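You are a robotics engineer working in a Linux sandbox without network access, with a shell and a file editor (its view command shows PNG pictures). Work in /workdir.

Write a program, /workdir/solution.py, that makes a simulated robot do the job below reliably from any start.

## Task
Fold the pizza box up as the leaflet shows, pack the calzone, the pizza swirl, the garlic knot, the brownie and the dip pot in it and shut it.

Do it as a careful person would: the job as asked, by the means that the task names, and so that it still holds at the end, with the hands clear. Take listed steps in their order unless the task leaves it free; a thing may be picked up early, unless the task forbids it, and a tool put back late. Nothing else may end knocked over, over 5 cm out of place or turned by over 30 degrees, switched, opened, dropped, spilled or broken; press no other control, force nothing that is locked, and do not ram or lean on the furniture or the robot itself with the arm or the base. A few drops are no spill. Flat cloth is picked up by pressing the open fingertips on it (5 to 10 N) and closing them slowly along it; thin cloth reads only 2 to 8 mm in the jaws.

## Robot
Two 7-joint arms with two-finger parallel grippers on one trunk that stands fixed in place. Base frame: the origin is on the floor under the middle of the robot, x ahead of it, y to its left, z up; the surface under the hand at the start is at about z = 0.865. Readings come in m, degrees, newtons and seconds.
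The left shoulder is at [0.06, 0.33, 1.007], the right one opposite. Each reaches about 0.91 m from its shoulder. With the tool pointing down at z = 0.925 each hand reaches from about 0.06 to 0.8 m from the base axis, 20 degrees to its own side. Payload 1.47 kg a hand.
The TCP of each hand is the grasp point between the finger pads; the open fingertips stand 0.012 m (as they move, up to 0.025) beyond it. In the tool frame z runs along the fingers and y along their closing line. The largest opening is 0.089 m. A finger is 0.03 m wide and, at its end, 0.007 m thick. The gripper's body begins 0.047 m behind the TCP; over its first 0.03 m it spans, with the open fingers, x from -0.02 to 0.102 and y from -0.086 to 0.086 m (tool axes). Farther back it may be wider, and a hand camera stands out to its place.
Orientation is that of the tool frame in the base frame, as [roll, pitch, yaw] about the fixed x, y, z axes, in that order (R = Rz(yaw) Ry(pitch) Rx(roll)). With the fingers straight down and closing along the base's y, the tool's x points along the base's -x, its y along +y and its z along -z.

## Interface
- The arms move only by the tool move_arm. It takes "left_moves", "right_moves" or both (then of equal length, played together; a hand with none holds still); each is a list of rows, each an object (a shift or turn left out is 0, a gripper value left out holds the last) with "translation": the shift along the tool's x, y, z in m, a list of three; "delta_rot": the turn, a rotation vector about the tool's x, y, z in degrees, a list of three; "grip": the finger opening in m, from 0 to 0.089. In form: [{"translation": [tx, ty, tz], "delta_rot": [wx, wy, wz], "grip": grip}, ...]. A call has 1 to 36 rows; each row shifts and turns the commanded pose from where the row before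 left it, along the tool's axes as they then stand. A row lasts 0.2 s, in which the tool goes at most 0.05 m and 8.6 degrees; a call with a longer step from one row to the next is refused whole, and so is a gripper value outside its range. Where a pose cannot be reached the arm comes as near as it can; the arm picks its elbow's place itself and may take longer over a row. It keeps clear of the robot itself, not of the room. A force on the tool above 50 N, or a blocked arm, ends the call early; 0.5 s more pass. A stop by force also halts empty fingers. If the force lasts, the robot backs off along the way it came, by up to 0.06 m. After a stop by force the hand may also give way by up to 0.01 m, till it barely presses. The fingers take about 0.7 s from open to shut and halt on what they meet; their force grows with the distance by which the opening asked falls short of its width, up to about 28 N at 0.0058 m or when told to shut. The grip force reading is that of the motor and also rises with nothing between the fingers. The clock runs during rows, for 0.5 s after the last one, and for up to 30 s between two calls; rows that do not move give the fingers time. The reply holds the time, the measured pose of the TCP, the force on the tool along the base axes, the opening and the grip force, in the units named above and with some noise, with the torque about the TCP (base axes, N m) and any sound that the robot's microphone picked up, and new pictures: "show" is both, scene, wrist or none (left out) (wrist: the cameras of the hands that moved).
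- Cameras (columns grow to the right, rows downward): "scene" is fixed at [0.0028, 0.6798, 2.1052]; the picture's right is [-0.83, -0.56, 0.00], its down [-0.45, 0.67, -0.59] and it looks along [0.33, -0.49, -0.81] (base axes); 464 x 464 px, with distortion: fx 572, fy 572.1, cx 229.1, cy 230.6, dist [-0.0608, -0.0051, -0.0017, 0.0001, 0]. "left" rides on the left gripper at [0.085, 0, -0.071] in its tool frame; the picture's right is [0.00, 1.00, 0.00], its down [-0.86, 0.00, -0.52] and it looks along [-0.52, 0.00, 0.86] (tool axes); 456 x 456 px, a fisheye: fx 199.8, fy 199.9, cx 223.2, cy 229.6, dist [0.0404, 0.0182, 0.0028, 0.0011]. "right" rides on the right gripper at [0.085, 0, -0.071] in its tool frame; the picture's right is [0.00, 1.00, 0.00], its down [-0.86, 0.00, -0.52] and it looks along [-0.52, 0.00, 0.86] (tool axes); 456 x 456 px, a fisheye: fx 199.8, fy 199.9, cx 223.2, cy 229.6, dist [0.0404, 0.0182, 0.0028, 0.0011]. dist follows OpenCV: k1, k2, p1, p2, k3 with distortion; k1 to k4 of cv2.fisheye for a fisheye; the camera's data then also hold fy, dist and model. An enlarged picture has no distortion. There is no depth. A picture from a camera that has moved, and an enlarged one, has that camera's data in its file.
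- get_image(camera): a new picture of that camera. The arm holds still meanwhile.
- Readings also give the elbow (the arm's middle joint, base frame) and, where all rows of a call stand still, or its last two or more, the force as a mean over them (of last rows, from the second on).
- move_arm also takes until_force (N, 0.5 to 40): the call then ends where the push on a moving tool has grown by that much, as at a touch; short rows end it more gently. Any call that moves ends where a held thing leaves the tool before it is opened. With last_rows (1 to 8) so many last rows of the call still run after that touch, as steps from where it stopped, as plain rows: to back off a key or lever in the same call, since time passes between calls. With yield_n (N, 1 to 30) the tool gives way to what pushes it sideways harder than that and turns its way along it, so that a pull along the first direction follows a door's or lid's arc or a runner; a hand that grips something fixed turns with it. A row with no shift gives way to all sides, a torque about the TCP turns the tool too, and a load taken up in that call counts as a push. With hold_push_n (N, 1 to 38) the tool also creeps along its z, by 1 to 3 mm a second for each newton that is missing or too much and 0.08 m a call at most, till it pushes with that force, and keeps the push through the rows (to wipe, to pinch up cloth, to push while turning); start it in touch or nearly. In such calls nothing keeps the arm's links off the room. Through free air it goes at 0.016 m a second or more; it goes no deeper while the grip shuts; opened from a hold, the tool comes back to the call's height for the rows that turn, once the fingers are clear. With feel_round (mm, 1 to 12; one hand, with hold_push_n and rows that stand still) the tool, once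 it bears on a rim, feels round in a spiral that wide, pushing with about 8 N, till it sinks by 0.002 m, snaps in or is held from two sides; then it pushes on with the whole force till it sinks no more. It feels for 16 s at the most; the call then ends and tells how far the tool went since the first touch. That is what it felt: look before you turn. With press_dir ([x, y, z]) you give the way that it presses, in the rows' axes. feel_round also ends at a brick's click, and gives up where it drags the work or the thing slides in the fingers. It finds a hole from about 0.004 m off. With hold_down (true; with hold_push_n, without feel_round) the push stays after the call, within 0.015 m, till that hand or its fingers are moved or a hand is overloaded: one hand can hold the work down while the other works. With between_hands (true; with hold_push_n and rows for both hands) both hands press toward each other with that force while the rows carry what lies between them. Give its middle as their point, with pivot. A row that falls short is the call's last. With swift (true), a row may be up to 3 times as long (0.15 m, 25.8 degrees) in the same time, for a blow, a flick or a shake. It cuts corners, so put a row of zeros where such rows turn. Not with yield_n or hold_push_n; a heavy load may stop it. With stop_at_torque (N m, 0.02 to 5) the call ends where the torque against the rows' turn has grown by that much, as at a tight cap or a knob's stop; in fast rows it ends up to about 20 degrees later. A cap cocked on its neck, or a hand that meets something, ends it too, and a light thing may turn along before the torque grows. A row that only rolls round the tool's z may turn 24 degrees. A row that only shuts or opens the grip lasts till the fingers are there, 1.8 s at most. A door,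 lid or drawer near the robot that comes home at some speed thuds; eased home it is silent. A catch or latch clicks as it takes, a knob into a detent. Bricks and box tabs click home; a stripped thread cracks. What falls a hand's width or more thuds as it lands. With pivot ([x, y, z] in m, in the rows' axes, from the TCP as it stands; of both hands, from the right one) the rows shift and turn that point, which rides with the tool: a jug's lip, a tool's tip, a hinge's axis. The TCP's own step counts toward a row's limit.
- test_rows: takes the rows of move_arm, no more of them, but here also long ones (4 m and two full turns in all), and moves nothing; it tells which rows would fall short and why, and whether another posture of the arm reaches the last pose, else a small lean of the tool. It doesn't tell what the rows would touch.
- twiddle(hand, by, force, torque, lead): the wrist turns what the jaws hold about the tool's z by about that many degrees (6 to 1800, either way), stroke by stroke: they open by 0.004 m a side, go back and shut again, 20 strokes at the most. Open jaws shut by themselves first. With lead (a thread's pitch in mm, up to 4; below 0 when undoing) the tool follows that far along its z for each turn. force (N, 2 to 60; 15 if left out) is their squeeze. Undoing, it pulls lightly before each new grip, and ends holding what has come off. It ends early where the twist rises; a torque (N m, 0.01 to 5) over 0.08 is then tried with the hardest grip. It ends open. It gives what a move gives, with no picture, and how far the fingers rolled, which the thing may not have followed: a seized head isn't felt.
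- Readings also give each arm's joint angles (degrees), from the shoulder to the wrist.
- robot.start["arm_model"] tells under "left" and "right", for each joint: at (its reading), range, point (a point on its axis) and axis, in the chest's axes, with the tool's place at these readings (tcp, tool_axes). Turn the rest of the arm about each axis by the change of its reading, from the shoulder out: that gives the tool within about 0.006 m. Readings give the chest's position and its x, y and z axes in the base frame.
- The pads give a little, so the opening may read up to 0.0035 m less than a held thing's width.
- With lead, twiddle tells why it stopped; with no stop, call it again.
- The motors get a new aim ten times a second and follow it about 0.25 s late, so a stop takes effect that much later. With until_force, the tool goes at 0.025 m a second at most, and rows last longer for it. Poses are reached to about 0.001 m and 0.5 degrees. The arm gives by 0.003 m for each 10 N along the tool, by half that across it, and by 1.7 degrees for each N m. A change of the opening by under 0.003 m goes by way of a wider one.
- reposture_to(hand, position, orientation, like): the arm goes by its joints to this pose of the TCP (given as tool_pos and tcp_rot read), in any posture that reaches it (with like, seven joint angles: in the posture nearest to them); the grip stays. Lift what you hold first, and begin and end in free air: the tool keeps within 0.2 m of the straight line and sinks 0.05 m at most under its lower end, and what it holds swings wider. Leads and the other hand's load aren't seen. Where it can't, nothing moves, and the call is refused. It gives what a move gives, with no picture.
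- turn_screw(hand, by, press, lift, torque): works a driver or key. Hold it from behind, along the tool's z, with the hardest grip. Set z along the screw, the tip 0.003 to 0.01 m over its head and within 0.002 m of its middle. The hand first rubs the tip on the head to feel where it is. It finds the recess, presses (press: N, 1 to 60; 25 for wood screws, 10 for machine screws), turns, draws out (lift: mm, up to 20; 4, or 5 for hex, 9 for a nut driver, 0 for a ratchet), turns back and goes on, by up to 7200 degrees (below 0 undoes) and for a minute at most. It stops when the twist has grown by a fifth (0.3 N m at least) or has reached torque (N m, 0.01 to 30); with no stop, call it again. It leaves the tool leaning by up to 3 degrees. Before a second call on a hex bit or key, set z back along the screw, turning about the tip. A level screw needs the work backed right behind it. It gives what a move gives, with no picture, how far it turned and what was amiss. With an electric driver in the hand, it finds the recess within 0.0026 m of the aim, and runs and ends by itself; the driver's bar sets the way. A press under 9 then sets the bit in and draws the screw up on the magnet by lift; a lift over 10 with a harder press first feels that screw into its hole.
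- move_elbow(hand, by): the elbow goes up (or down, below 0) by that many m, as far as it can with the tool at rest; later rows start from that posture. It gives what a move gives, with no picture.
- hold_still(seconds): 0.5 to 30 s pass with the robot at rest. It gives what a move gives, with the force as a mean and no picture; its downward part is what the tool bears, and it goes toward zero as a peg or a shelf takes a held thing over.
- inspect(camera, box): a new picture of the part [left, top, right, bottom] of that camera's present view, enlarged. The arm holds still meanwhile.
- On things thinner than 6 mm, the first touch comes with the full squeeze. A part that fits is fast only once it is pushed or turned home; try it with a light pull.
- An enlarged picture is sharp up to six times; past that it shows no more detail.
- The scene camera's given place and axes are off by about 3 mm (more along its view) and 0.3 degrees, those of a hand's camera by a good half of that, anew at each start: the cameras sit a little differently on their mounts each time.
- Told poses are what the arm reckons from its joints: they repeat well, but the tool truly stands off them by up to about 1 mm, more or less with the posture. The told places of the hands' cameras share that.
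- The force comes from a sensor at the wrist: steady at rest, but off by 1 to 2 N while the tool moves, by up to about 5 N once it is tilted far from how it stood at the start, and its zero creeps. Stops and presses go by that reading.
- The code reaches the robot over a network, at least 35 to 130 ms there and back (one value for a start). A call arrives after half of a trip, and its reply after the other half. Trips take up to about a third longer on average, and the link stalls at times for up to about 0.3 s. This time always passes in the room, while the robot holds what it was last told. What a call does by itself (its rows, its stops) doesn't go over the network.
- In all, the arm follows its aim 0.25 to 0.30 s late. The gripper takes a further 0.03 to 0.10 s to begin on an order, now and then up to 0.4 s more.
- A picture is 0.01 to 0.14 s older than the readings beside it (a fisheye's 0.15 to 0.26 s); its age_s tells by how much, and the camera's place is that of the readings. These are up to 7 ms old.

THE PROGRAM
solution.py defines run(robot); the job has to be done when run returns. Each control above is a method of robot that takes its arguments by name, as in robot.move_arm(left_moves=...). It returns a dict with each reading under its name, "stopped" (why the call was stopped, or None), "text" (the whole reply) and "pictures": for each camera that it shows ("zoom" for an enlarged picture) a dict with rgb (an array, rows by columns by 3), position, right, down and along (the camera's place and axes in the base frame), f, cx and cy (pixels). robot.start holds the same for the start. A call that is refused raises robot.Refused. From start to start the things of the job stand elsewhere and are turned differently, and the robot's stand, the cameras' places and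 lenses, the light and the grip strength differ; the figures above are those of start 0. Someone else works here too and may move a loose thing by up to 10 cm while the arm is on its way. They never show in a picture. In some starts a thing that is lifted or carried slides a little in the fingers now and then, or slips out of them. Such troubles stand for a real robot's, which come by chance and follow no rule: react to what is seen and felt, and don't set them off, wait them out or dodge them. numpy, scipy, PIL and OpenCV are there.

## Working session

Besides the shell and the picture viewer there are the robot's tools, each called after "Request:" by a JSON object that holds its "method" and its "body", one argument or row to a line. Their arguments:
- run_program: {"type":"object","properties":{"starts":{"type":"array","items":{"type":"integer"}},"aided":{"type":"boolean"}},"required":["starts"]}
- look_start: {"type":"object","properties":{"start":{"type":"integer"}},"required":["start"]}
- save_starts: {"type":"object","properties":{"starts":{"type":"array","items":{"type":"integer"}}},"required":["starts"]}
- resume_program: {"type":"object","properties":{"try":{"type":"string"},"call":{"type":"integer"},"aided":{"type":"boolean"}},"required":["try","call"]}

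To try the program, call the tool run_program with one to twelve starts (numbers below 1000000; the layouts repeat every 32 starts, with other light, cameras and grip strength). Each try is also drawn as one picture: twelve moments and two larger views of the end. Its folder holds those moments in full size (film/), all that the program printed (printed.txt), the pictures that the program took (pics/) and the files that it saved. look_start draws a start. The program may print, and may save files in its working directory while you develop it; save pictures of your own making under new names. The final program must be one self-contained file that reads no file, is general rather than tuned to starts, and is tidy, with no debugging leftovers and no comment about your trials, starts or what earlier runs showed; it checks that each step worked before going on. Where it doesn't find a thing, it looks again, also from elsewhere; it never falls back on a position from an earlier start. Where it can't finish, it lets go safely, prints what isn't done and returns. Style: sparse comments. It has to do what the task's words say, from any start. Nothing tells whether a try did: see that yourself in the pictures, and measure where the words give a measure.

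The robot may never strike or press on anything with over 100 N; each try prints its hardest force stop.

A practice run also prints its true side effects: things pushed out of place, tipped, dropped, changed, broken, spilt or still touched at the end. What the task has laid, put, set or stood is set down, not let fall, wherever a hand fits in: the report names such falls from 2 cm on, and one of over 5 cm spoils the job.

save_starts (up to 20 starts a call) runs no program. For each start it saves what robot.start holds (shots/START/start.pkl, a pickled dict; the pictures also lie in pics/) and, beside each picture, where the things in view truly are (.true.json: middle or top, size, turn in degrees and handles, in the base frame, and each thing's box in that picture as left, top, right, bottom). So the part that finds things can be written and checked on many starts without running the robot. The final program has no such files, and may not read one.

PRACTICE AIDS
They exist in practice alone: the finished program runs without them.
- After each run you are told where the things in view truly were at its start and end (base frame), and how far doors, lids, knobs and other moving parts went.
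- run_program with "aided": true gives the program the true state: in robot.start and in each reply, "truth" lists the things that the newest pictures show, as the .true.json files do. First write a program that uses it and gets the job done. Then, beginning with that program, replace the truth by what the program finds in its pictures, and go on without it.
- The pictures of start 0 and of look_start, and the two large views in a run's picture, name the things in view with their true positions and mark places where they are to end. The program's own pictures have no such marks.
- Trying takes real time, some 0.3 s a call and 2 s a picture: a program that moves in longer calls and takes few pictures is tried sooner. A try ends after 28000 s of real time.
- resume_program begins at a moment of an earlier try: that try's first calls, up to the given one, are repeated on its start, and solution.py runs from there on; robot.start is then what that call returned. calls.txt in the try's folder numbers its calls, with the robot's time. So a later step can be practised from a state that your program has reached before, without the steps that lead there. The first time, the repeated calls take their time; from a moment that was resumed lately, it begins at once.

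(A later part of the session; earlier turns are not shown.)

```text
truly, at the start (base frame, m): pizza box middle [0.474, -0.239, 0.866], turned -66.0 degrees; calzone middle [0.406, 0.126, 0.888], turned 2.0 degrees; pizza box inside top [0.475, -0.238, 0.868], turned -66.0 degrees; pizza swirl middle [0.442, -0.029, 0.886], turned -88.0 degrees; garlic knot middle [0.36, -0.024, 0.888], turned -88.0 degrees; brownie middle [0.363, 0.054, 0.887], turned -88.0 degrees; dip pot middle [0.445, 0.051, 0.888], turned -88.0 degrees; pizza box left front ear middle [0.322, -0.185, 0.866], turned to -0.0 degrees (shut 90.0, open 0.0); pizza box left side middle [0.429, -0.137, 0.866], turned to 0.0 degrees (shut 90.0, open 0.0); pizza box front wall middle [0.368, -0.285, 0.866], turned to -0.0 degrees (shut 90.0, open 0.0); pizza box wall top middle [0.343, -0.296, 0.866], turned to -0.0 degrees (shut 90.0, open 0.0); pizza box inner wall middle [0.318, -0.307, 0.866], turned to -0.0 degrees (shut 90.0, open 0.0); pizza box right front ear middle [0.411, -0.387, 0.866], turned to -0.0 degrees (shut 90.0, open 0.0); pizza box left back ear middle [0.534, -0.091, 0.866], turned to 0.0 degrees (shut 90.0, open 0.0); pizza box right side middle [0.518, -0.34, 0.866], turned to 0.0 degrees (shut 90.0, open 0.0); pizza box back wall middle [0.58, -0.192, 0.866], turned to -0.0 degrees (shut 90.0, open 0.0)
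truly, at the end (base frame, m): pizza box right lid wing middle [0.434, -0.268, 0.894], turned to 94.0 degrees (shut 90.0, open 0.0); pizza box left lid wing middle [0.441, -0.107, 0.894], turned to 93.7 degrees (shut 90.0, open 0.0); pizza box right side middle [0.43, -0.273, 0.891], turned to 91.2 degrees (shut 90.0, open 0.0); pizza box left side middle [0.437, -0.101, 0.891], turned to 90.6 degrees (shut 90.0, open 0.0); pizza box lid middle [0.441, -0.188, 0.913], turned to 93.7 degrees (shut 90.0, open 0.0); pizza box back wall middle [0.526, -0.191, 0.891], turned to 87.5 degrees (shut 90.0, open 0.0); pizza box wall top middle [0.345, -0.184, 0.915], turned to 84.3 degrees (shut 90.0, open 0.0); pizza box lid flap middle [0.353, -0.184, 0.891], turned to 86.0 degrees (shut 90.0, open 0.0); pizza box inner wall middle [0.349, -0.184, 0.892], turned to 94.8 degrees (shut 90.0, open 0.0); serving board middle [0.403, 0.053, 0.871], turned -92.0 degrees; pizza box front wall middle [0.342, -0.183, 0.891], turned to 89.4 degrees (shut 90.0, open 0.0); slice of bread middle [0.645, 0.14, 0.893], turned -80.0 degrees; wooden board middle [0.735, 0.12, 0.876], turned -2.0 degrees; bread roll middle [0.795, 0.11, 0.91]
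truly, parts that move: pizza box left front ear turns from 90 (shut) to 0 (open) degrees: -0 at the start, -68.1 to 157.2 on the way, 89.6 at the end; pizza box left side turns from 90 (shut) to 0 (open) degrees: 0 at the start, 0 to 157.6 on the way, 90.6 at the end; pizza box front wall turns from 90 (shut) to 0 (open) degrees: -0 at the start, -0 to 90.5 on the way, 89.4 at the end; pizza box wall top turns from 90 (shut) to 0 (open) degrees: -0 at the start, -0 to 92.6 on the way, 84.3 at the end; pizza box inner wall turns from 90 (shut) to 0 (open) degrees: -0 at the start, -0 to 110.4 on the way, 94.8 at the end; pizza box right front ear turns from 90 (shut) to 0 (open) degrees: -0 at the start, -69.6 to 157.1 on the way, 89.6 at the end; pizza box left back ear turns from 90 (shut) to 0 (open) degrees: 0 at the start, -68 to 152.9 on the way, 89.5 at the end; pizza box right side turns from 90 (shut) to 0 (open) degrees: 0 at the start, 0 to 158 on the way, 91.2 at the end

start 45: the program ran to its end; ended at 621 s after 279 calls; force stops 0; side effects: none; picture: runs/055_start45/film.png
truly, at the start (base frame, m): pizza box middle [0.508, -0.215, 0.866], turned -75.0 degrees; calzone middle [0.466, 0.183, 0.888], turned 9.0 degrees; pizza box inside top [0.509, -0.214, 0.868], turned -75.0 degrees; pizza swirl middle [0.521, 0.034, 0.886], turned -81.0 degrees; garlic knot middle [0.439, 0.029, 0.888], turned -81.0 degrees; brownie middle [0.432, 0.106, 0.887], turned -81.0 degrees; dip pot middle [0.514, 0.113, 0.888], turned -81.0 degrees; pizza box left front ear middle [0.366, -0.138, 0.866], turned to -0.0 degrees (shut 90.0, open 0.0); serving board middle [0.472, 0.11, 0.871], turned -85.0 degrees; pizza box left side middle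 [0.479, -0.108, 0.866], turned to 0.0 degrees (shut 90.0, open 0.0); pizza box front wall middle [0.396, -0.245, 0.866], turned to -0.0 degrees (shut 90.0, open 0.0); pizza box wall top middle [0.369, -0.252, 0.866], turned to -0.0 degrees (shut 90.0, open 0.0); pizza box inner wall middle [0.343, -0.259, 0.866], turned to -0.0 degrees (shut 90.0, open 0.0); pizza box left back ear middle [0.59, -0.078, 0.866], turned to 0.0 degrees (shut 90.0, open 0.0); pizza box right front ear middle [0.423, -0.352, 0.866], turned to -0.0 degrees (shut 90.0, open 0.0); pizza box back wall middle [0.619, -0.185, 0.866], turned to -0.0 degrees (shut 90.0, open 0.0)
truly, at the end (base frame, m): pizza box left lid wing middle [0.443, -0.093, 0.894], turned to 93.9 degrees (shut 90.0, open 0.0); pizza box right lid wing middle [0.438, -0.254, 0.894], turned to 94.1 degrees (shut 90.0, open 0.0); pizza box left side middle [0.439, -0.087, 0.891], turned to 89.9 degrees (shut 90.0, open 0.0); pizza box right side middle [0.434, -0.26, 0.891], turned to 90.0 degrees (shut 90.0, open 0.0); pizza box lid middle [0.444, -0.174, 0.913], turned to 93.5 degrees (shut 90.0, open 0.0); pizza box wall top middle [0.348, -0.17, 0.915], turned to 83.6 degrees (shut 90.0, open 0.0); pizza box back wall middle [0.529, -0.176, 0.891], turned to 87.4 degrees (shut 90.0, open 0.0); pizza box lid flap middle [0.356, -0.171, 0.892], turned to 86.2 degrees (shut 90.0, open 0.0); pizza box inner wall middle [0.352, -0.171, 0.892], turned to 95.5 degrees (shut 90.0, open 0.0); pizza box front wall middle [0.345, -0.17, 0.891], turned to 89.4 degrees (shut 90.0, open 0.0); serving board middle [0.472, 0.11, 0.871], turned -85.0 degrees; slice of bread middle [0.695, 0.19, 0.893], turned -80.0 degrees
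truly, parts that move: pizza box left front ear turns from 90 (shut) to 0 (open) degrees: -0 at the start, -68.7 to 155.3 on the way, 89.6 at the end; pizza box left side turns from 90 (shut) to 0 (open) degrees: 0 at the start, 0 to 157.8 on the way, 89.9 at the end; pizza box front wall turns from 90 (shut) to 0 (open) degrees: -0 at the start, -0 to 90.5 on the way, 89.4 at the end; pizza box wall top turns from 90 (shut) to 0 (open) degrees: -0 at the start, -0 to 92.5 on the way, 83.6 at the end; pizza box inner wall turns from 90 (shut) to 0 (open) degrees: -0 at the start, -0 to 109.1 on the way, 95.5 at the end; pizza box left back ear turns from 90 (shut) to 0 (open) degrees: 0 at the start, -68.7 to 153.2 on the way, 89.4 at the end; pizza box right front ear turns from 90 (shut) to 0 (open) degrees: -0 at the start, -68.4 to 155.4 on the way, 89.6 at the end; pizza box back wall turns from 90 (shut) to 0 (open) degrees: -0 at the start, -0.3 to 90.5 on the way, 87.4 at the end

start 46: the program ran to its end; ended at 369 s after 132 calls; force stops 0; side effects: none; picture: runs/055_start46/film.png
truly, at the start (base frame, m): pizza box middle [0.527, -0.24, 0.866], turned -61.0 degrees; calzone middle [0.473, 0.202, 0.888], turned -1.0 degrees; pizza box inside top [0.529, -0.239, 0.868], turned -61.0 degrees; pizza swirl middle [0.502, 0.045, 0.886], turned -91.0 degrees; garlic knot middle [0.42, 0.054, 0.888], turned -91.0 degrees; brownie middle [0.427, 0.131, 0.887], turned -91.0 degrees; dip pot middle [0.509, 0.125, 0.888], turned -91.0 degrees; serving board middle [0.467, 0.128, 0.871], turned -95.0 degrees; pizza box left front ear middle [0.371, -0.201, 0.866], turned to -0.0 degrees (shut 90.0, open 0.0); pizza box left side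 middle [0.473, -0.144, 0.866], turned to 0.0 degrees (shut 90.0, open 0.0); pizza box front wall middle [0.426, -0.297, 0.866], turned to -0.0 degrees (shut 90.0, open 0.0); pizza box wall top middle [0.403, -0.31, 0.866], turned to -0.0 degrees (shut 90.0, open 0.0); pizza box inner wall middle [0.379, -0.324, 0.866], turned to 0.0 degrees (shut 90.0, open 0.0); pizza box left back ear middle [0.574, -0.087, 0.866], turned to 0.0 degrees (shut 90.0, open 0.0); pizza box back wall middle [0.628, -0.183, 0.866], turned to -0.0 degrees (shut 90.0, open 0.0); slice of bread middle [0.695, 0.19, 0.893], turned -80.0 degrees
truly, at the end (base frame, m): pizza box middle [0.438, -0.172, 0.866], turned -91.0 degrees; calzone middle [0.473, 0.202, 0.888], turned -1.0 degrees; pizza box inside top [0.44, -0.172, 0.868], turned -91.0 degrees; pizza swirl middle [0.502, 0.045, 0.886], turned -91.0 degrees; garlic knot middle [0.42, 0.054, 0.888], turned -91.0 degrees; brownie middle [0.427, 0.131, 0.887], turned -91.0 degrees; dip pot middle [0.509, 0.125, 0.888], turned -91.0 degrees; pizza box right lid wing middle [0.643, -0.255, 0.946], turned to 96.2 degrees (shut 90.0, open 0.0); pizza box right back ear middle [0.526, -0.233, 0.89], turned to 89.1 degrees (shut 90.0, open 0.0); pizza box right side middle [0.437, -0.259, 0.891], turned to 90.0 degrees (shut 90.0, open 0.0); pizza box left side middle [0.44, -0.086, 0.891], turned to 90.5 degrees (shut 90.0, open 0.0); pizza box lid middle [0.65, -0.176, 0.928], turned to -0.8 degrees (shut 90.0, open 0.0); pizza box left back ear middle [0.528, -0.114, 0.89], turned to 88.3 degrees (shut 90.0, open 0.0); pizza box left lid wing middle [0.645, -0.095, 0.946], turned to 93.8 degrees (shut 90.0, open 0.0); pizza box back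 wall middle [0.551, -0.174, 0.878], turned to 27.5 degrees (shut 90.0, open 0.0); pizza box lid flap middle [0.731, -0.177, 0.985], turned to 49.4 degrees (shut 90.0, open 0.0)
truly, parts that move: pizza box left front ear turns from 90 (shut) to 0 (open) degrees: -0 at the start, -68.5 to 156.5 on the way, 89.6 at the end; pizza box left side turns from 90 (shut) to 0 (open) degrees: 0 at the start, 0 to 157.7 on the way, 90.5 at the end; pizza box front wall turns from 90 (shut) to 0 (open) degrees: -0 at the start, -0 to 90.5 on the way, 89.4 at the end; pizza box wall top turns from 90 (shut) to 0 (open) degrees: -0 at the start, -0 to 92.5 on the way, 83.8 at the end; pizza box inner wall turns from 90 (shut) to 0 (open) degrees: 0 at the start, 0 to 109.7 on the way, 95.3 at the end; pizza box left back ear turns from 90 (shut) to 0 (open) degrees: 0 at the start, -68.5 to 153 on the way, 88.3 at the end; pizza box back wall turns from 90 (shut) to 0 (open) degrees: -0 at the start, -0.2 to 86.8 on the way, 27.5 at the end; pizza box right side turns from 90 (shut) to 0 (open) degrees: 0 at the start, 0 to 158 on the way, 90 at the end

start 47: the program ran to its end; ended at 571 s after 264 calls; force stops 0; side effects: none; picture: runs/055_start47/film.png
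truly, at the start (base frame, m): pizza box middle [0.443, -0.168, 0.866], turned -102.0 degrees; calzone middle [0.436, 0.175, 0.888], turned -4.0 degrees; pizza box inside top [0.444, -0.169, 0.868], turned -102.0 degrees; pizza swirl middle [0.457, 0.017, 0.886], turned -94.0 degrees; garlic knot middle [0.376, 0.03, 0.888], turned -94.0 degrees; brownie middle [0.386, 0.108, 0.887], turned -94.0 degrees; dip pot middle [0.468, 0.097, 0.888], turned -94.0 degrees; pizza box front wall middle [0.329, -0.145, 0.866], turned to -0.0 degrees (shut 90.0, open 0.0); pizza box wall top middle [0.303, -0.139, 0.866], turned to -0.0 degrees (shut 90.0, open 0.0); pizza box inner wall middle [0.276, -0.133, 0.866], turned to -0.0 degrees (shut 90.0, open 0.0); pizza box right front ear middle [0.305, -0.252, 0.866], turned to -0.0 degrees (shut 90.0, open 0.0); pizza box left front ear middle [0.35, -0.036, 0.866], turned to -0.0 degrees (shut 90.0, open 0.0); pizza box right side middle [0.42, -0.277, 0.866], turned to 0.0 degrees (shut 90.0, open 0.0); pizza box left side middle [0.465, -0.06, 0.866], turned to 0.0 degrees (shut 90.0, open 0.0); pizza box back wall middle [0.556, -0.192, 0.866], turned to -0.0 degrees (shut 90.0, open 0.0); serving board middle [0.426, 0.102, 0.871], turned -98.0 degrees
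truly, at the end (base frame, m): pizza box inside top [0.435, -0.177, 0.868], turned -91.0 degrees; pizza box left lid wing middle [0.439, -0.096, 0.894], turned to 93.2 degrees (shut 90.0, open 0.0); pizza box right lid wing middle [0.436, -0.257, 0.894], turned to 95.3 degrees (shut 90.0, open 0.0); pizza box left side middle [0.435, -0.09, 0.891], turned to 89.9 degrees (shut 90.0, open 0.0); pizza box right side middle [0.431, -0.263, 0.891], turned to 90.8 degrees (shut 90.0, open 0.0); pizza box lid middle [0.44, -0.177, 0.913], turned to 93.7 degrees (shut 90.0, open 0.0); pizza box wall top middle [0.345, -0.175, 0.915], turned to 83.7 degrees (shut 90.0, open 0.0); pizza box back wall middle [0.526, -0.179, 0.891], turned to 87.5 degrees (shut 90.0, open 0.0); pizza box lid flap middle [0.353, -0.175, 0.891], turned to 86.0 degrees (shut 90.0, open 0.0); pizza box inner wall middle [0.348, -0.175, 0.892], turned to 95.4 degrees (shut 90.0, open 0.0); pizza box front wall middle [0.341, -0.175, 0.891], turned to 89.4 degrees (shut 90.0, open 0.0); serving board middle [0.426, 0.102, 0.871], turned -98.0 degrees; slice of bread middle [0.645, 0.14, 0.893], turned -80.0 degrees; wooden board middle [0.735, 0.12, 0.876], turned -2.0 degrees; bread roll middle [0.795, 0.11, 0.91]
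truly, parts that move: pizza box front wall turns from 90 (shut) to 0 (open) degrees: -0 at the start, -0 to 90.5 on the way, 89.4 at the end; pizza box wall top turns from 90 (shut) to 0 (open) degrees: -0 at the start, -0 to 93.9 on the way, 83.7 at the end; pizza box inner wall turns from 90 (shut) to 0 (open) degrees: -0 at the start, -0 to 109.8 on the way, 95.4 at the end; pizza box right front ear turns from 90 (shut) to 0 (open) degrees: -0 at the start, -70.4 to 157.9 on the way, 89.6 at the end; pizza box left front ear turns from 90 (shut) to 0 (open) degrees: -0 at the start, -68 to 152.5 on the way, 89.6 at the end; pizza box right side turns from 90 (shut) to 0 (open) degrees: 0 at the start, 0 to 158.3 on the way, 90.8 at the end; pizza box left side turns from 90 (shut) to 0 (open) degrees: 0 at the start, 0 to 157.6 on the way, 89.9 at the end; pizza box back wall turns from 90 (shut) to 0 (open) degrees: -0 at the start, -0.2 to 90.5 on the way, 87.5 at the end

start 48: the program ran to its end; ended at 596 s after 257 calls; force stops 0; side effects: none; picture: runs/055_start48/film.png
truly, at the start (base frame, m): pizza box middle [0.509, -0.239, 0.866], turned -114.0 degrees; calzone middle [0.442, 0.139, 0.888], turned -8.0 degrees; pizza box inside top [0.511, -0.24, 0.868], turned -114.0 degrees; pizza swirl middle [0.45, -0.02, 0.886], turned -98.0 degrees; garlic knot middle [0.37, -0.001, 0.888], turned -98.0 degrees; brownie middle [0.387, 0.076, 0.887], turned -98.0 degrees; dip pot middle [0.467, 0.058, 0.888], turned -98.0 degrees; pizza box inner wall middle [0.354, -0.17, 0.866], turned to 0.0 degrees (shut 90.0, open 0.0); pizza box wall top middle [0.379, -0.181, 0.866], turned to -0.0 degrees (shut 90.0, open 0.0);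 pizza box front wall middle [0.404, -0.192, 0.866], turned to -0.0 degrees (shut 90.0, open 0.0); pizza box left front ear middle [0.447, -0.09, 0.866], turned to -0.0 degrees (shut 90.0, open 0.0); pizza box right front ear middle [0.357, -0.292, 0.866], turned to -0.0 degrees (shut 90.0, open 0.0); serving board middle [0.426, 0.067, 0.871], turned -102.0 degrees; pizza box left side middle [0.555, -0.138, 0.866], turned to 0.0 degrees (shut 90.0, open 0.0); pizza box right side middle [0.464, -0.34, 0.866], turned to 0.0 degrees (shut 90.0, open 0.0); pizza box back wall middle [0.615, -0.286, 0.866], turned to -0.0 degrees (shut 90.0, open 0.0)
truly, at the end (base frame, m): pizza box left lid wing middle [0.438, -0.102, 0.894], turned to 93.2 degrees (shut 90.0, open 0.0); pizza box right lid wing middle [0.433, -0.263, 0.894], turned to 95.9 degrees (shut 90.0, open 0.0); pizza box left side middle [0.434, -0.097, 0.891], turned to 90.1 degrees (shut 90.0, open 0.0); pizza box right side middle [0.428, -0.269, 0.891], turned to 90.7 degrees (shut 90.0, open 0.0); pizza box lid middle [0.438, -0.183, 0.913], turned to 93.7 degrees (shut 90.0, open 0.0); pizza box wall top middle [0.342, -0.18, 0.915], turned to 86.1 degrees (shut 90.0, open 0.0); pizza box back wall middle [0.524, -0.186, 0.891], turned to 87.5 degrees (shut 90.0, open 0.0); pizza box lid flap middle [0.351, -0.18, 0.891], turned to 86.0 degrees (shut 90.0, open 0.0); pizza box inner wall middle [0.346, -0.18, 0.891], turned to 93.0 degrees (shut 90.0, open 0.0); pizza box front wall middle [0.339, -0.18, 0.891], turned to 89.4 degrees (shut 90.0, open 0.0); serving board middle [0.426, 0.067, 0.871], turned -102.0 degrees; slice of bread middle [0.645, 0.14, 0.893], turned -80.0 degrees; wooden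 board middle [0.735, 0.12, 0.876], turned -2.0 degrees; bread roll middle [0.795, 0.11, 0.91]
truly, parts that move: pizza box inner wall turns from 90 (shut) to 0 (open) degrees: 0 at the start, 0 to 109.3 on the way, 93 at the end; pizza box wall top turns from 90 (shut) to 0 (open) degrees: -0 at the start, -0 to 92.5 on the way, 86.1 at the end; pizza box front wall turns from 90 (shut) to 0 (open) degrees: -0 at the start, -0 to 90.5 on the way, 89.4 at the end; pizza box left front ear turns from 90 (shut) to 0 (open) degrees: -0 at the start, -63.3 to 156.7 on the way, 89.6 at the end; pizza box right front ear turns from 90 (shut) to 0 (open) degrees: -0 at the start, -71.1 to 157.7 on the way, 89.6 at the end; pizza box left side turns from 90 (shut) to 0 (open) degrees: 0 at the start, 0 to 156.2 on the way, 90.1 at the end; pizza box right side turns from 90 (shut) to 0 (open) degrees: 0 at the start, 0 to 158.5 on the way, 90.7 at the end; pizza box back wall turns from 90 (shut) to 0 (open) degrees: -0 at the start, -0.2 to 90.5 on the way, 87.5 at the end

start 49: the program ran to its end; ended at 587 s after 274 calls; force stops 0; side effects: none; picture: runs/055_start49/film.png
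truly, at the start (base frame, m): pizza box middle [0.473, -0.182, 0.866], turned -78.0 degrees; calzone middle [0.496, 0.226, 0.888], turned -5.0 degrees; pizza box inside top [0.475, -0.182, 0.868], turned -78.0 degrees; pizza swirl middle [0.515, 0.068, 0.886], turned -95.0 degrees; garlic knot middle [0.434, 0.082, 0.888], turned -95.0 degrees; brownie middle [0.445, 0.159, 0.887], turned -95.0 degrees; dip pot middle [0.527, 0.147, 0.888], turned -95.0 degrees; pizza box left front ear middle [0.335, -0.099, 0.866], turned to -0.0 degrees (shut 90.0, open 0.0); pizza box front wall middle [0.36, -0.207, 0.866], turned to -0.0 degrees (shut 90.0, open 0.0); pizza box wall top middle [0.333, -0.213, 0.866], turned to -0.0 degrees (shut 90.0, open 0.0); pizza box inner wall middle [0.307, -0.218, 0.866], turned to -0.0 degrees (shut 90.0, open 0.0); pizza box left side middle [0.45, -0.074, 0.866], turned to 0.0 degrees (shut 90.0, open 0.0); pizza box right front ear middle [0.382, -0.315, 0.866], turned to -0.0 degrees (shut 90.0, open 0.0); pizza box right side middle [0.497, -0.29, 0.866], turned to 0.0 degrees (shut 90.0, open 0.0); pizza box left back ear middle [0.562, -0.05, 0.866], turned to 0.0 degrees (shut 90.0, open 0.0); pizza box back wall middle [0.586, -0.157, 0.866], turned to -0.0 degrees (shut 90.0, open 0.0)
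truly, at the end (base frame, m): pizza box middle [0.45, -0.156, 0.866], turned -89.0 degrees; calzone middle [0.452, -0.153, 0.879], turned 90.0 degrees; pizza box inside top [0.452, -0.156, 0.868], turned -89.0 degrees; pizza swirl middle [0.515, 0.068, 0.886], turned -95.0 degrees; garlic knot middle [0.404, -0.19, 0.879], turned -96.0 degrees; brownie middle [0.404, -0.118, 0.878], turned -90.0 degrees; dip pot middle [0.505, -0.118, 0.879], turned -96.0 degrees; serving board middle [0.485, 0.153, 0.871], turned -99.0 degrees; pizza box left side middle [0.449, -0.069, 0.891], turned to 90.1 degrees (shut 90.0, open 0.0); pizza box left back ear middle [0.538, -0.095, 0.89], turned to 88.8 degrees (shut 90.0, open 0.0); pizza box wall top middle [0.361, -0.157, 0.915], turned to 84.2 degrees (shut 90.0, open 0.0); pizza box inner wall middle [0.365, -0.157, 0.892], turned to 94.9 degrees (shut 90.0, open 0.0); pizza box front wall middle [0.358, -0.157, 0.891], turned to 89.4 degrees (shut 90.0, open 0.0); pizza box left lid wing middle [0.653, -0.073, 0.949], turned to 94.5 degrees (shut 90.0, open 0.0); pizza box back wall middle [0.563, -0.154, 0.878], turned to 29.1 degrees (shut 90.0, open 0.0); pizza box right back ear middle [0.539, -0.214, 0.89], turned to 89.0 degrees (shut 90.0, open 0.0)
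truly, parts that move: pizza box left front ear turns from 90 (shut) to 0 (open) degrees: -0 at the start, -69.6 to 156.3 on the way, 89.6 at the end; pizza box front wall turns from 90 (shut) to 0 (open) degrees: -0 at the start, -0 to 90.5 on the way, 89.4 at the end; pizza box wall top turns from 90 (shut) to 0 (open) degrees: -0 at the start, -0 to 92.3 on the way, 84.2 at the end; pizza box inner wall turns from 90 (shut) to 0 (open) degrees: -0 at the start, -0 to 109.5 on the way, 94.9 at the end; pizza box left side turns from 90 (shut) to 0 (open) degrees: 0 at the start, 0 to 158 on the way, 90.1 at the end; pizza box right front ear turns from 90 (shut) to 0 (open) degrees: -0 at the start, -68.1 to 156.2 on the way, 89.6 at the end; pizza box right side turns from 90 (shut) to 0 (open) degrees: 0 at the start, 0 to 157.6 on the way, 90 at the end; pizza box left back ear turns from 90 (shut) to 0 (open) degrees: 0 at the start, -69.5 to 154.4 on the way, 88.8 at the end

start 50: the program ran to its end; ended at 602 s after 267 calls; force stops 0; side effects: none; picture: runs/055_start50/film.png
truly, at the start (base frame, m): pizza box middle [0.428, -0.23, 0.866], turned -85.0 degrees; calzone middle [0.391, 0.132, 0.888], turned -153.0 degrees; pizza box inside top [0.43, -0.23, 0.868], turned -85.0 degrees; pizza swirl middle [0.293, 0.257, 0.886], turned 117.0 degrees; garlic knot middle [0.369, 0.287, 0.888], turned 117.0 degrees; brownie middle [0.4, 0.216, 0.887], turned 117.0 degrees; dip pot middle [0.324, 0.184, 0.888], turned 117.0 degrees; serving board middle [0.363, 0.2, 0.871], turned 113.0 degrees; pizza box left side middle [0.418, -0.12, 0.866], turned to 0.0 degrees (shut 90.0, open 0.0); pizza box left front ear middle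 [0.301, -0.131, 0.866], turned to -0.0 degrees (shut 90.0, open 0.0); pizza box left back ear middle [0.533, -0.11, 0.866], turned to 0.0 degrees (shut 90.0, open 0.0); slice of bread middle [0.595, 0.19, 0.893], turned -80.0 degrees; pizza box front wall middle [0.313, -0.241, 0.866], turned to -0.0 degrees (shut 90.0, open 0.0); pizza box wall top middle [0.285, -0.243, 0.866], turned to -0.0 degrees (shut 90.0, open 0.0); pizza box inner wall middle [0.258, -0.245, 0.866], turned to -0.0 degrees (shut 90.0, open 0.0); pizza box back wall middle [0.543, -0.22, 0.866], turned to -0.0 degrees (shut 90.0, open 0.0)
truly, at the end (base frame, m): pizza box inside top [0.432, -0.18, 0.868], turned -91.0 degrees; pizza box left lid wing middle [0.435, -0.099, 0.894], turned to 93.2 degrees (shut 90.0, open 0.0); pizza box right lid wing middle [0.433, -0.261, 0.894], turned to 94.7 degrees (shut 90.0, open 0.0); pizza box left side middle [0.431, -0.094, 0.891], turned to 90.6 degrees (shut 90.0, open 0.0); pizza box right side middle [0.429, -0.266, 0.891], turned to 90.9 degrees (shut 90.0, open 0.0); pizza box lid middle [0.437, -0.18, 0.913], turned to 93.6 degrees (shut 90.0, open 0.0); pizza box wall top middle [0.342, -0.179, 0.915], turned to 85.8 degrees (shut 90.0, open 0.0); pizza box back wall middle [0.523, -0.181, 0.891], turned to 87.4 degrees (shut 90.0, open 0.0); pizza box inner wall middle [0.345, -0.179, 0.891], turned to 93.3 degrees (shut 90.0, open 0.0); pizza box front wall middle [0.338, -0.179, 0.891], turned to 89.4 degrees (shut 90.0, open 0.0); slice of bread middle [0.595, 0.19, 0.893], turned -80.0 degrees; serving board middle [0.363, 0.2, 0.871], turned 113.0 degrees; wooden board middle [0.685, 0.17, 0.876], turned -2.0 degrees; bread roll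 middle [0.745, 0.16, 0.91]
truly, parts that move: pizza box left side turns from 90 (shut) to 0 (open) degrees: 0 at the start, 0 to 156 on the way, 90.6 at the end; pizza box left front ear turns from 90 (shut) to 0 (open) degrees: -0 at the start, -62.7 to 158.3 on the way, 89.6 at the end; pizza box left back ear turns from 90 (shut) to 0 (open) degrees: 0 at the start, -62.7 to 155.3 on the way, 89.5 at the end; pizza box front wall turns from 90 (shut) to 0 (open) degrees: -0 at the start, -0 to 90.5 on the way, 89.4 at the end; pizza box wall top turns from 90 (shut) to 0 (open) degrees: -0 at the start, -0 to 92.8 on the way, 85.8 at the end; pizza box inner wall turns from 90 (shut) to 0 (open) degrees: -0 at the start, -0 to 109.1 on the way, 93.3 at the end; pizza box back wall turns from 90 (shut) to 0 (open) degrees: -0 at the start, -0.4 to 90.5 on the way, 87.4 at the end; pizza box right side turns from 90 (shut) to 0 (open) degrees: 0 at the start, 0 to 158 on the way, 90.9 at the end

start 51: the program ran to its end; ended at 616 s after 270 calls; force stops 0; side effects: none; picture: runs/055_start51/film.png
truly, at the start (base frame, m): pizza box middle [0.476, -0.103, 0.866], turned -96.0 degrees; calzone middle [0.463, 0.236, 0.888], turned 2.0 degrees; pizza box inside top [0.478, -0.103, 0.868], turned -96.0 degrees; pizza swirl middle [0.498, 0.081, 0.886], turned -88.0 degrees; garlic knot middle [0.416, 0.086, 0.888], turned -88.0 degrees; brownie middle [0.419, 0.164, 0.887], turned -88.0 degrees; dip pot middle [0.501, 0.161, 0.888], turned -88.0 degrees; pizza box front wall middle [0.361, -0.09, 0.866], turned to -0.0 degrees (shut 90.0, open 0.0); pizza box wall top middle [0.334, -0.087, 0.866], turned to -0.0 degrees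 (shut 90.0, open 0.0); pizza box inner wall middle [0.307, -0.084, 0.866], turned to -0.0 degrees (shut 90.0, open 0.0); pizza box right front ear middle [0.347, -0.2, 0.866], turned to -0.0 degrees (shut 90.0, open 0.0); pizza box left front ear middle [0.371, 0.02, 0.866], turned to -0.0 degrees (shut 90.0, open 0.0); serving board middle [0.459, 0.163, 0.871], turned -92.0 degrees; pizza box right side middle [0.464, -0.213, 0.866], turned to 0.0 degrees (shut 90.0, open 0.0); pizza box left side middle [0.488, 0.007, 0.866], turned to 0.0 degrees (shut 90.0, open 0.0); pizza box back wall middle [0.591, -0.115, 0.866], turned to -0.0 degrees (shut 90.0, open 0.0)
truly, at the end (base frame, m): pizza box left lid wing middle [0.444, -0.073, 0.894], turned to 93.6 degrees (shut 90.0, open 0.0); pizza box right lid wing middle [0.444, -0.234, 0.894], turned to 94.5 degrees (shut 90.0, open 0.0); pizza box left side middle [0.44, -0.067, 0.891], turned to 90.6 degrees (shut 90.0, open 0.0); pizza box right side middle [0.439, -0.24, 0.891], turned to 91.0 degrees (shut 90.0, open 0.0); pizza box lid middle [0.447, -0.154, 0.913], turned to 93.4 degrees (shut 90.0, open 0.0); pizza box wall top middle [0.351, -0.153, 0.915], turned to 85.3 degrees (shut 90.0, open 0.0); pizza box back wall middle [0.532, -0.154, 0.891], turned to 87.4 degrees (shut 90.0, open 0.0); pizza box lid flap middle [0.359, -0.153, 0.892], turned to 86.3 degrees (shut 90.0, open 0.0); pizza box inner wall middle [0.355, -0.153, 0.891], turned to 93.8 degrees (shut 90.0, open 0.0); pizza box front wall middle [0.348, -0.153, 0.891], turned to 89.4 degrees (shut 90.0, open 0.0); serving board middle [0.459, 0.163, 0.871], turned -92.0 degrees; slice of bread middle [0.695, 0.24, 0.893], turned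 -80.0 degrees
truly, parts that move: pizza box front wall turns from 90 (shut) to 0 (open) degrees: -0 at the start, -0 to 90.5 on the way, 89.4 at the end; pizza box wall top turns from 90 (shut) to 0 (open) degrees: -0 at the start, -0 to 91.6 on the way, 85.3 at the end; pizza box inner wall turns from 90 (shut) to 0 (open) degrees: -0 at the start, -0 to 109.5 on the way, 93.8 at the end; pizza box right front ear turns from 90 (shut) to 0 (open) degrees: -0 at the start, -69.6 to 158 on the way, 89.6 at the end; pizza box left front ear turns from 90 (shut) to 0 (open) degrees: -0 at the start, -68.6 to 156.8 on the way, 89.6 at the end; pizza box right side turns from 90 (shut) to 0 (open) degrees: 0 at the start, 0 to 158 on the way, 91 at the end; pizza box left side turns from 90 (shut) to 0 (open) degrees: 0 at the start, 0 to 157.7 on the way, 90.6 at the end; pizza box back wall turns from 90 (shut) to 0 (open) degrees: -0 at the start, -0.2 to 90.1 on the way, 87.4 at the end

start 24: the program ran to its end; ended at 592 s after 257 calls; force stops 0; side effects: none; picture: runs/055_start24/film.png
truly, at the start (base frame, m): pizza box middle [0.509, -0.15, 0.866], turned -67.0 degrees; calzone middle [0.445, 0.269, 0.888], turned -1.0 degrees; pizza box inside top [0.51, -0.149, 0.868], turned -67.0 degrees; pizza swirl middle [0.473, 0.112, 0.886], turned -91.0 degrees; garlic knot middle [0.391, 0.121, 0.888], turned -91.0 degrees; brownie middle [0.398, 0.199, 0.887], turned -91.0 degrees; dip pot middle [0.48, 0.191, 0.888], turned -91.0 degrees; serving board middle [0.438, 0.195, 0.871], turned -95.0 degrees; pizza box left front ear middle [0.358, -0.093, 0.866], turned to -0.0 degrees (shut 90.0, open 0.0); pizza box left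 side middle [0.466, -0.048, 0.866], turned to 0.0 degrees (shut 90.0, open 0.0); slice of bread middle [0.645, 0.24, 0.893], turned -80.0 degrees; pizza box front wall middle [0.402, -0.195, 0.866], turned to -0.0 degrees (shut 90.0, open 0.0); pizza box wall top middle [0.377, -0.205, 0.866], turned to -0.0 degrees (shut 90.0, open 0.0); pizza box inner wall middle [0.352, -0.215, 0.866], turned to 0.0 degrees (shut 90.0, open 0.0); pizza box left back ear middle [0.573, -0.004, 0.866], turned to 0.0 degrees (shut 90.0, open 0.0); toaster browning dial middle [0.692, 0.42, 0.903], turned to 100.0 degrees (shut 0.0, open 250.0)
truly, at the end (base frame, m): pizza box left lid wing middle [0.44, -0.07, 0.895], turned to 92.8 degrees (shut 90.0, open 0.0); pizza box right lid wing middle [0.433, -0.231, 0.895], turned to 94.7 degrees (shut 90.0, open 0.0); pizza box left side middle [0.436, -0.064, 0.891], turned to 90.3 degrees (shut 90.0, open 0.0); pizza box right side middle [0.428, -0.236, 0.891], turned to 91.5 degrees (shut 90.0, open 0.0); pizza box lid middle [0.439, -0.151, 0.913], turned to 93.3 degrees (shut 90.0, open 0.0); pizza box wall top middle [0.344, -0.146, 0.915], turned to 82.1 degrees (shut 90.0, open 0.0); pizza box back wall middle [0.525, -0.155, 0.891], turned to 87.4 degrees (shut 90.0, open 0.0); pizza box lid flap middle [0.352, -0.147, 0.893], turned to 86.4 degrees (shut 90.0, open 0.0); pizza box inner wall middle [0.348, -0.146, 0.892], turned to 97.0 degrees (shut 90.0, open 0.0); pizza box front wall middle [0.341, -0.146, 0.891], turned to 89.5 degrees (shut 90.0, open 0.0); serving board middle [0.438, 0.195, 0.871], turned -95.0 degrees; slice of bread middle [0.645, 0.24, 0.893], turned -80.0 degrees; wooden board middle [0.735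, 0.22, 0.876], turned -2.0 degrees
truly, parts that move: pizza box left front ear turns from 90 (shut) to 0 (open) degrees: -0 at the start, -69.5 to 155.9 on the way, 89.6 at the end; pizza box left side turns from 90 (shut) to 0 (open) degrees: 0 at the start, 0 to 158 on the way, 90.3 at the end; pizza box front wall turns from 90 (shut) to 0 (open) degrees: -0 at the start, -0 to 90.5 on the way, 89.5 at the end; pizza box wall top turns from 90 (shut) to 0 (open) degrees: -0 at the start, -0 to 92.9 on the way, 82.1 at the end; pizza box inner wall turns from 90 (shut) to 0 (open) degrees: 0 at the start, 0 to 109.6 on the way, 97 at the end; pizza box left back ear turns from 90 (shut) to 0 (open) degrees: 0 at the start, -69.5 to 154 on the way, 89.4 at the end; toaster browning dial turns from 0 (shut) to 250 (open) degrees: 100 at the start, 100 to 100 on the way, 100 at the end; pizza box right side turns from 90 (shut) to 0 (open) degrees: 0 at the start, 0 to 157.6 on the way, 91.5 at the end
```

```bash
cd /workdir; ls runs/055_start40; cat runs/055_start40/log.txt | cut -c1-400; echo; tail -12 runs/055_start46/log.txt | cut -c1-400
```

```text
calls.txt
film
film.png
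joints.pkl
log.txt
look008.pkl
pics
printed.txt
solution.py
#1 t6 L(467,417,274)a(60,0,0)F(0,0,0)g89f0.0 R(463,-8,225)a(0,0,0)F(0,0,0)g89f0.0 box(460,-71,1) REPOSTURE (-12,-10,0,96,0,96,-132)(-15,-10,2,98,0,92,-132)
#4 t20 L(19,115,164)a(270,0,4)F(0,0,0)g0f23.4 R(20,-109,167)a(-262,0,-4)F(0,0,0)g0f22.9 box(0,-2,1)
#5 t22 L(19,115,164)a(270,0,4)F(0,0,0)g0f23.0 R(20,-115,166)a(-269,0,-4)F(0,0,0)g0f23.1 box(0,-2,1)
#6 t23 L(19,115,165)a(270,0,4)F(0,0,0)g0f22.7 R(20,-115,166)a(-269,0,-4)F(0,0,0)g0f22.3 box(0,-2,1) REPOSTURE (32,3,0,99,0,76,122)(23,3,10,100,3,76,122)
LOOK 8 [458.1 -71.6   0.5] m0.63 err [-1.9 -0.6 -0.5] 
EXC job.front_edge,job.right_edge,job.things[:,1].min())
    ~~~~~~~~~~^^
  File "solution.py", line 751, in survey
    arms.frame, self.mounts = calibrate(shots)
                              ~~~~~~~~~^^^^^^^
  File "solution.py", line 330, in calibrate
    marks = [edge_marks(view, pose) for _, view, _, pose in shots]
             ~~~~~~~~~~^^^^^^^^^^^^
  File "solution.py", line 322, in edge_marks
    profile = view.sample(view.blurred(.7), uv[:, None] + shifts[:, None, None] * normal[:, None, None])[..., 0].mean(2)
              ~~~~~~~~~~~^^^^^^^^^^^^^^^^^^^^^^^^^^^^^^^^^^^^^^^^^^^^^^^^^^^^^^^^^^^^^^^^^^^^^^^^^^^^^^^
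  File "solution.py", line 215, in sample
    got = cv2.remap(image, grid, None, cv2.INTER_LINEAR, borderMode=cv2.BORDER_REPLICATE)
cv2.error: OpenCV(4.12.0) /io/opencv/modules/imgproc/src/imgwarp.cpp:1703: error: (-215:Assertion failed) !_map1.empty() in function 'remap'



#124 t357 L(75,129,241)a(218,3,85)F(-1,-3,-2)g30 bw80 lid9 fl50 box(-4,2,-2)t1 wall51
#125 t361 R(130,-73,131)a(-185,-28,9)F(0,0,0)g30 bw28 fl49 box(1,-2,1)
#126 t363 L(50,119,218)a(241,1,47)F(0,-2,-1)g0 R(94,-87,198)a(-213,-19,5)F(0,0,0)g0 bw28 fl49 box(1,-2,1) !! right hand out of reach, approached as far as the arm can: row 7 (row 7: joint 6, 7 at its end (1 is at the shoulder); short by 0.006 m and 6.0 degrees)
a pose was out of reach
#127 t364 L(50,119,218)a(241,1,47)F(0,-2,-1)g0 bw28 fl49 box(1,-2,1)
#128 t365 R(94,-87,198)a(-213,-19,5)F(0,0,0)g0 bw28 fl49 box(1,-2,1)
#129 t366 L(46,118,215)a(245,1,41)F(-1,-1,-1)g0 R(93,-88,200)a(-213,-19,5)F(0,0,0)g0 bw28 fl49 box(1,-2,1) wall109 !! right hand out of reach, approached as far as the arm can: row 2 (row 2: joint 6, 7 at its end (1 is at the shoulder); short by 0.007 m and 7.0 degrees)
a pose was out of reach
#130 t367 L(45,118,215)a(245,1,41)F(-1,-2,-1)g0 bw28 fl49 box(1,-2,1) wall109
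#131 t368 R(93,-89,200)a(-213,-19,5)F(0,0,0)g0 bw28 fl49 box(1,-2,1) wall109
#132 t369 L(41,117,212)a(249,1,35)F(0,-1,-1)g0 R(92,-88,200)a(-213,-19,5)F(0,0,0)g0 bw28 fl49 box(1,-2,1) wall107 !! right hand out of reach, approached as far as the arm can: row 2 (row 2: joint 6, 7 at its end (1 is at the shoulder); short by 0.007 m and 7.0 degrees)
a pose was out of reach
```

```bash
cd /workdir && ./st 055_start35 9 60 260; grep -n "survey" runs/055_start35/log.txt | cut -c1-300
```

```text
== 9 crease the left wing
#102 t289 L(201,144,20)a(270,-6,0)F(0,0,0)g0 R(195,-36,12)a(-270,0,-22)F(0,0,0)g0 box(0,-1,0)
#103 t291 R(193,-36,7)a(-270,-1,-22)F(0,-1,22)g0 box(1,-1,0)
#104 t292 L(201,145,6)a(270,-6,0)F(0,0,0)g0 box(1,-1,0)
#105 t294 L(201,144,1)a(270,-6,0)F(0,0,0)g0 box(1,-1,0) !! touch 
#106 t300 L(207,124,26)a(271,-6,-1)F(-1,16,5)g0 Lw37 box(2,1,-1)
#107 t305 L(202,66,11)a(271,-8,1)F(0,0,0)g0 Lw35 box(3,1,-2) d135(55)
#108 t314 L(202,66,11)a(271,-8,1)F(0,0,0)g0 R(194,-40,7)a(-270,-2,-21)F(1,-5,28)g0 Lw35 box(3,1,-2) d135(55)
#109 t320 L(203,121,68)a(271,-6,0)F(0,0,0)g0 Lw35 box(3,1,-2)
#110 t321 R(197,-37,14)a(-270,0,-22)F(0,0,0)g0 Lw35 box(3,2,-2)
#111 t324 L(111,114,164)a(271,0,4)F(0,0,0)g0 R(110,-114,165)a(-270,0,-4)F(0,0,0)g0 Lw35 box(3,2,-2)
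LOOK 113 [ 437.1 -167.1   -1.4] m0.65 err [-0.9  0.9  0.6] Lw37/35
   CHECK FAILED
== 9 crease the left wing
#114 t328 L(202,144,19)a(269,-7,0)F(0,0,0)g0 R(195,-35,12)a(-271,0,-22)F(0,0,0)g0 Lw35 box(1,-1,-1)
#115 t329 R(193,-35,7)a(-271,-2,-22)F(0,-1,22)g0 Lw35 box(1,-1,-1)
#116 t330 L(202,144,6)a(269,-7,0)F(0,0,0)g0 Lw35 box(1,-1,-1)
#117 t332 L(203,144,1)a(269,-7,0)F(0,0,0)g0 Lw35 box(1,-1,-1) !! touch 
#118 t338 L(202,112,23)a(268,-8,0)F(0,3,-1)g0 Lw67 box(1,-1,-1)
#119 t340 L(202,144,50)a(268,-8,0)F(0,0,0)g0 Lw35 box(1,-1,-1)
#120 t341 L(202,144,6)a(268,-8,0)F(0,0,0)g0 Lw35 box(1,-1,-1)
#121 t343 L(202,144,1)a(268,-8,0)F(0,0,0)g0 Lw35 box(1,-1,-1) !! touch 
#122 t349 L(203,111,21)a(268,-7,0)F(0,3,-1)g0 Lw69 box(1,-1,-1)
#123 t350 L(202,144,51)a(268,-7,0)F(0,0,0)g0 Lw35 box(1,-1,-1)
#124 t352 L(203,144,7)a(268,-7,0)F(0,0,0)g0 Lw35 box(1,-1,-1)
#125 t353 L(203,144,1)a(268,-7,0)F(0,-1,0)g0 Lw35 box(1,-1,-1) !! touch 
#126 t360 L(202,110,19)a(268,-7,0)F(0,3,-1)g0 Lw70 box(1,-1,-1)
#127 t361 L(200,144,50)a(268,-7,0)F(0,0,0)g0 Lw36 box(1,-1,-1)
#128 t362 R(197,-36,13)a(-272,-1,-22)F(0,0,0)g0 Lw36 box(1,-1,-1)
#129 t364 L(109,115,164)a(269,0,4)F(0,0,0)g0 R(110,-114,166)a(-272,0,-4)F(0,0,1)g0 Lw36 box(1,-1,-1)
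LOOK 131 [ 437.1 -167.5   -1.3] m0.64 err [-0.9  0.5  0.7] Lw38/36
   CHECK FAILED
== 9 crease the left wing
#132 t368 L(201,145,19)a(268,-7,0)F(0,0,0)g0 R(195,-35,13)a(-271,0,-22)F(0,0,1)g0 Lw36 box(1,0,-1)
#133 t370 R(192,-35,7)a(-271,-2,-22)F(1,-1,20)g0 Lw36 box(1,0,-1)
#134 t371 L(202,145,6)a(269,-7,0)F(0,0,0)g0 Lw36 box(1,0,-1)
#135 t372 L(203,145,1)a(269,-7,0)F(1,0,1)g0 Lw36 box(1,0,-1) !! touch 
#136 t379 L(202,112,24)a(269,-8,0)F(-1,3,-1)g0 Lw68 box(1,0,-1)
#137 t380 L(202,144,50)a(269,-8,0)F(0,0,0)g0 Lw36 box(1,0,-1)
#138 t382 L(202,144,6)a(269,-8,0)F(0,0,0)g0 Lw36 box(1,0,-1)
#139 t383 L(201,144,1)a(269,-7,0)F(0,0,0)g0 Lw36 box(1,0,-1) !! touch 
#140 t390 L(203,111,20)a(269,-7,0)F(-1,3,-1)g0 Lw69 box(1,0,-1)
#141 t391 L(203,144,50)a(268,-7,0)F(0,0,0)g0 Lw36 box(1,0,-1)
#142 t392 L(203,144,7)a(268,-7,0)F(0,0,0)g0 Lw36 box(1,0,-1)
#143 t394 L(203,145,1)a(269,-7,0)F(0,0,0)g0 Lw36 box(1,0,-1) !! touch 
#144 t400 L(202,110,18)a(269,-7,0)F(0,3,-1)g0 Lw70 box(1,0,-1)
#145 t401 L(201,143,50)a(268,-7,0)F(0,0,0)g0 Lw36 box(1,0,-1)
#146 t402 R(196,-36,13)a(-271,0,-22)F(0,0,0)g0 Lw36 box(1,0,-1)
#147 t404 L(110,114,164)a(269,0,4)F(0,0,0)g0 R(110,-115,165)a(-271,0,-4)F(0,0,0)g0 Lw36 box(1,0,-1)
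LOOK 149 [ 436.8 -166.6   -1.4] m0.65 err [-1.2  1.4  0.6] Lw40/36
   CHECK FAILED
5:survey [ 463.6 -265.3    8.3] [ 465. -267.    8.] {1: [1.34, 1.06, -0.98, 0.07, -0.03, 0.12], -1: [-2.71, 0.22, 1.71, -0.03, -0.14, -0.02]} 289.64136150752915 -447.31690575834045 -37.316905758340454
```

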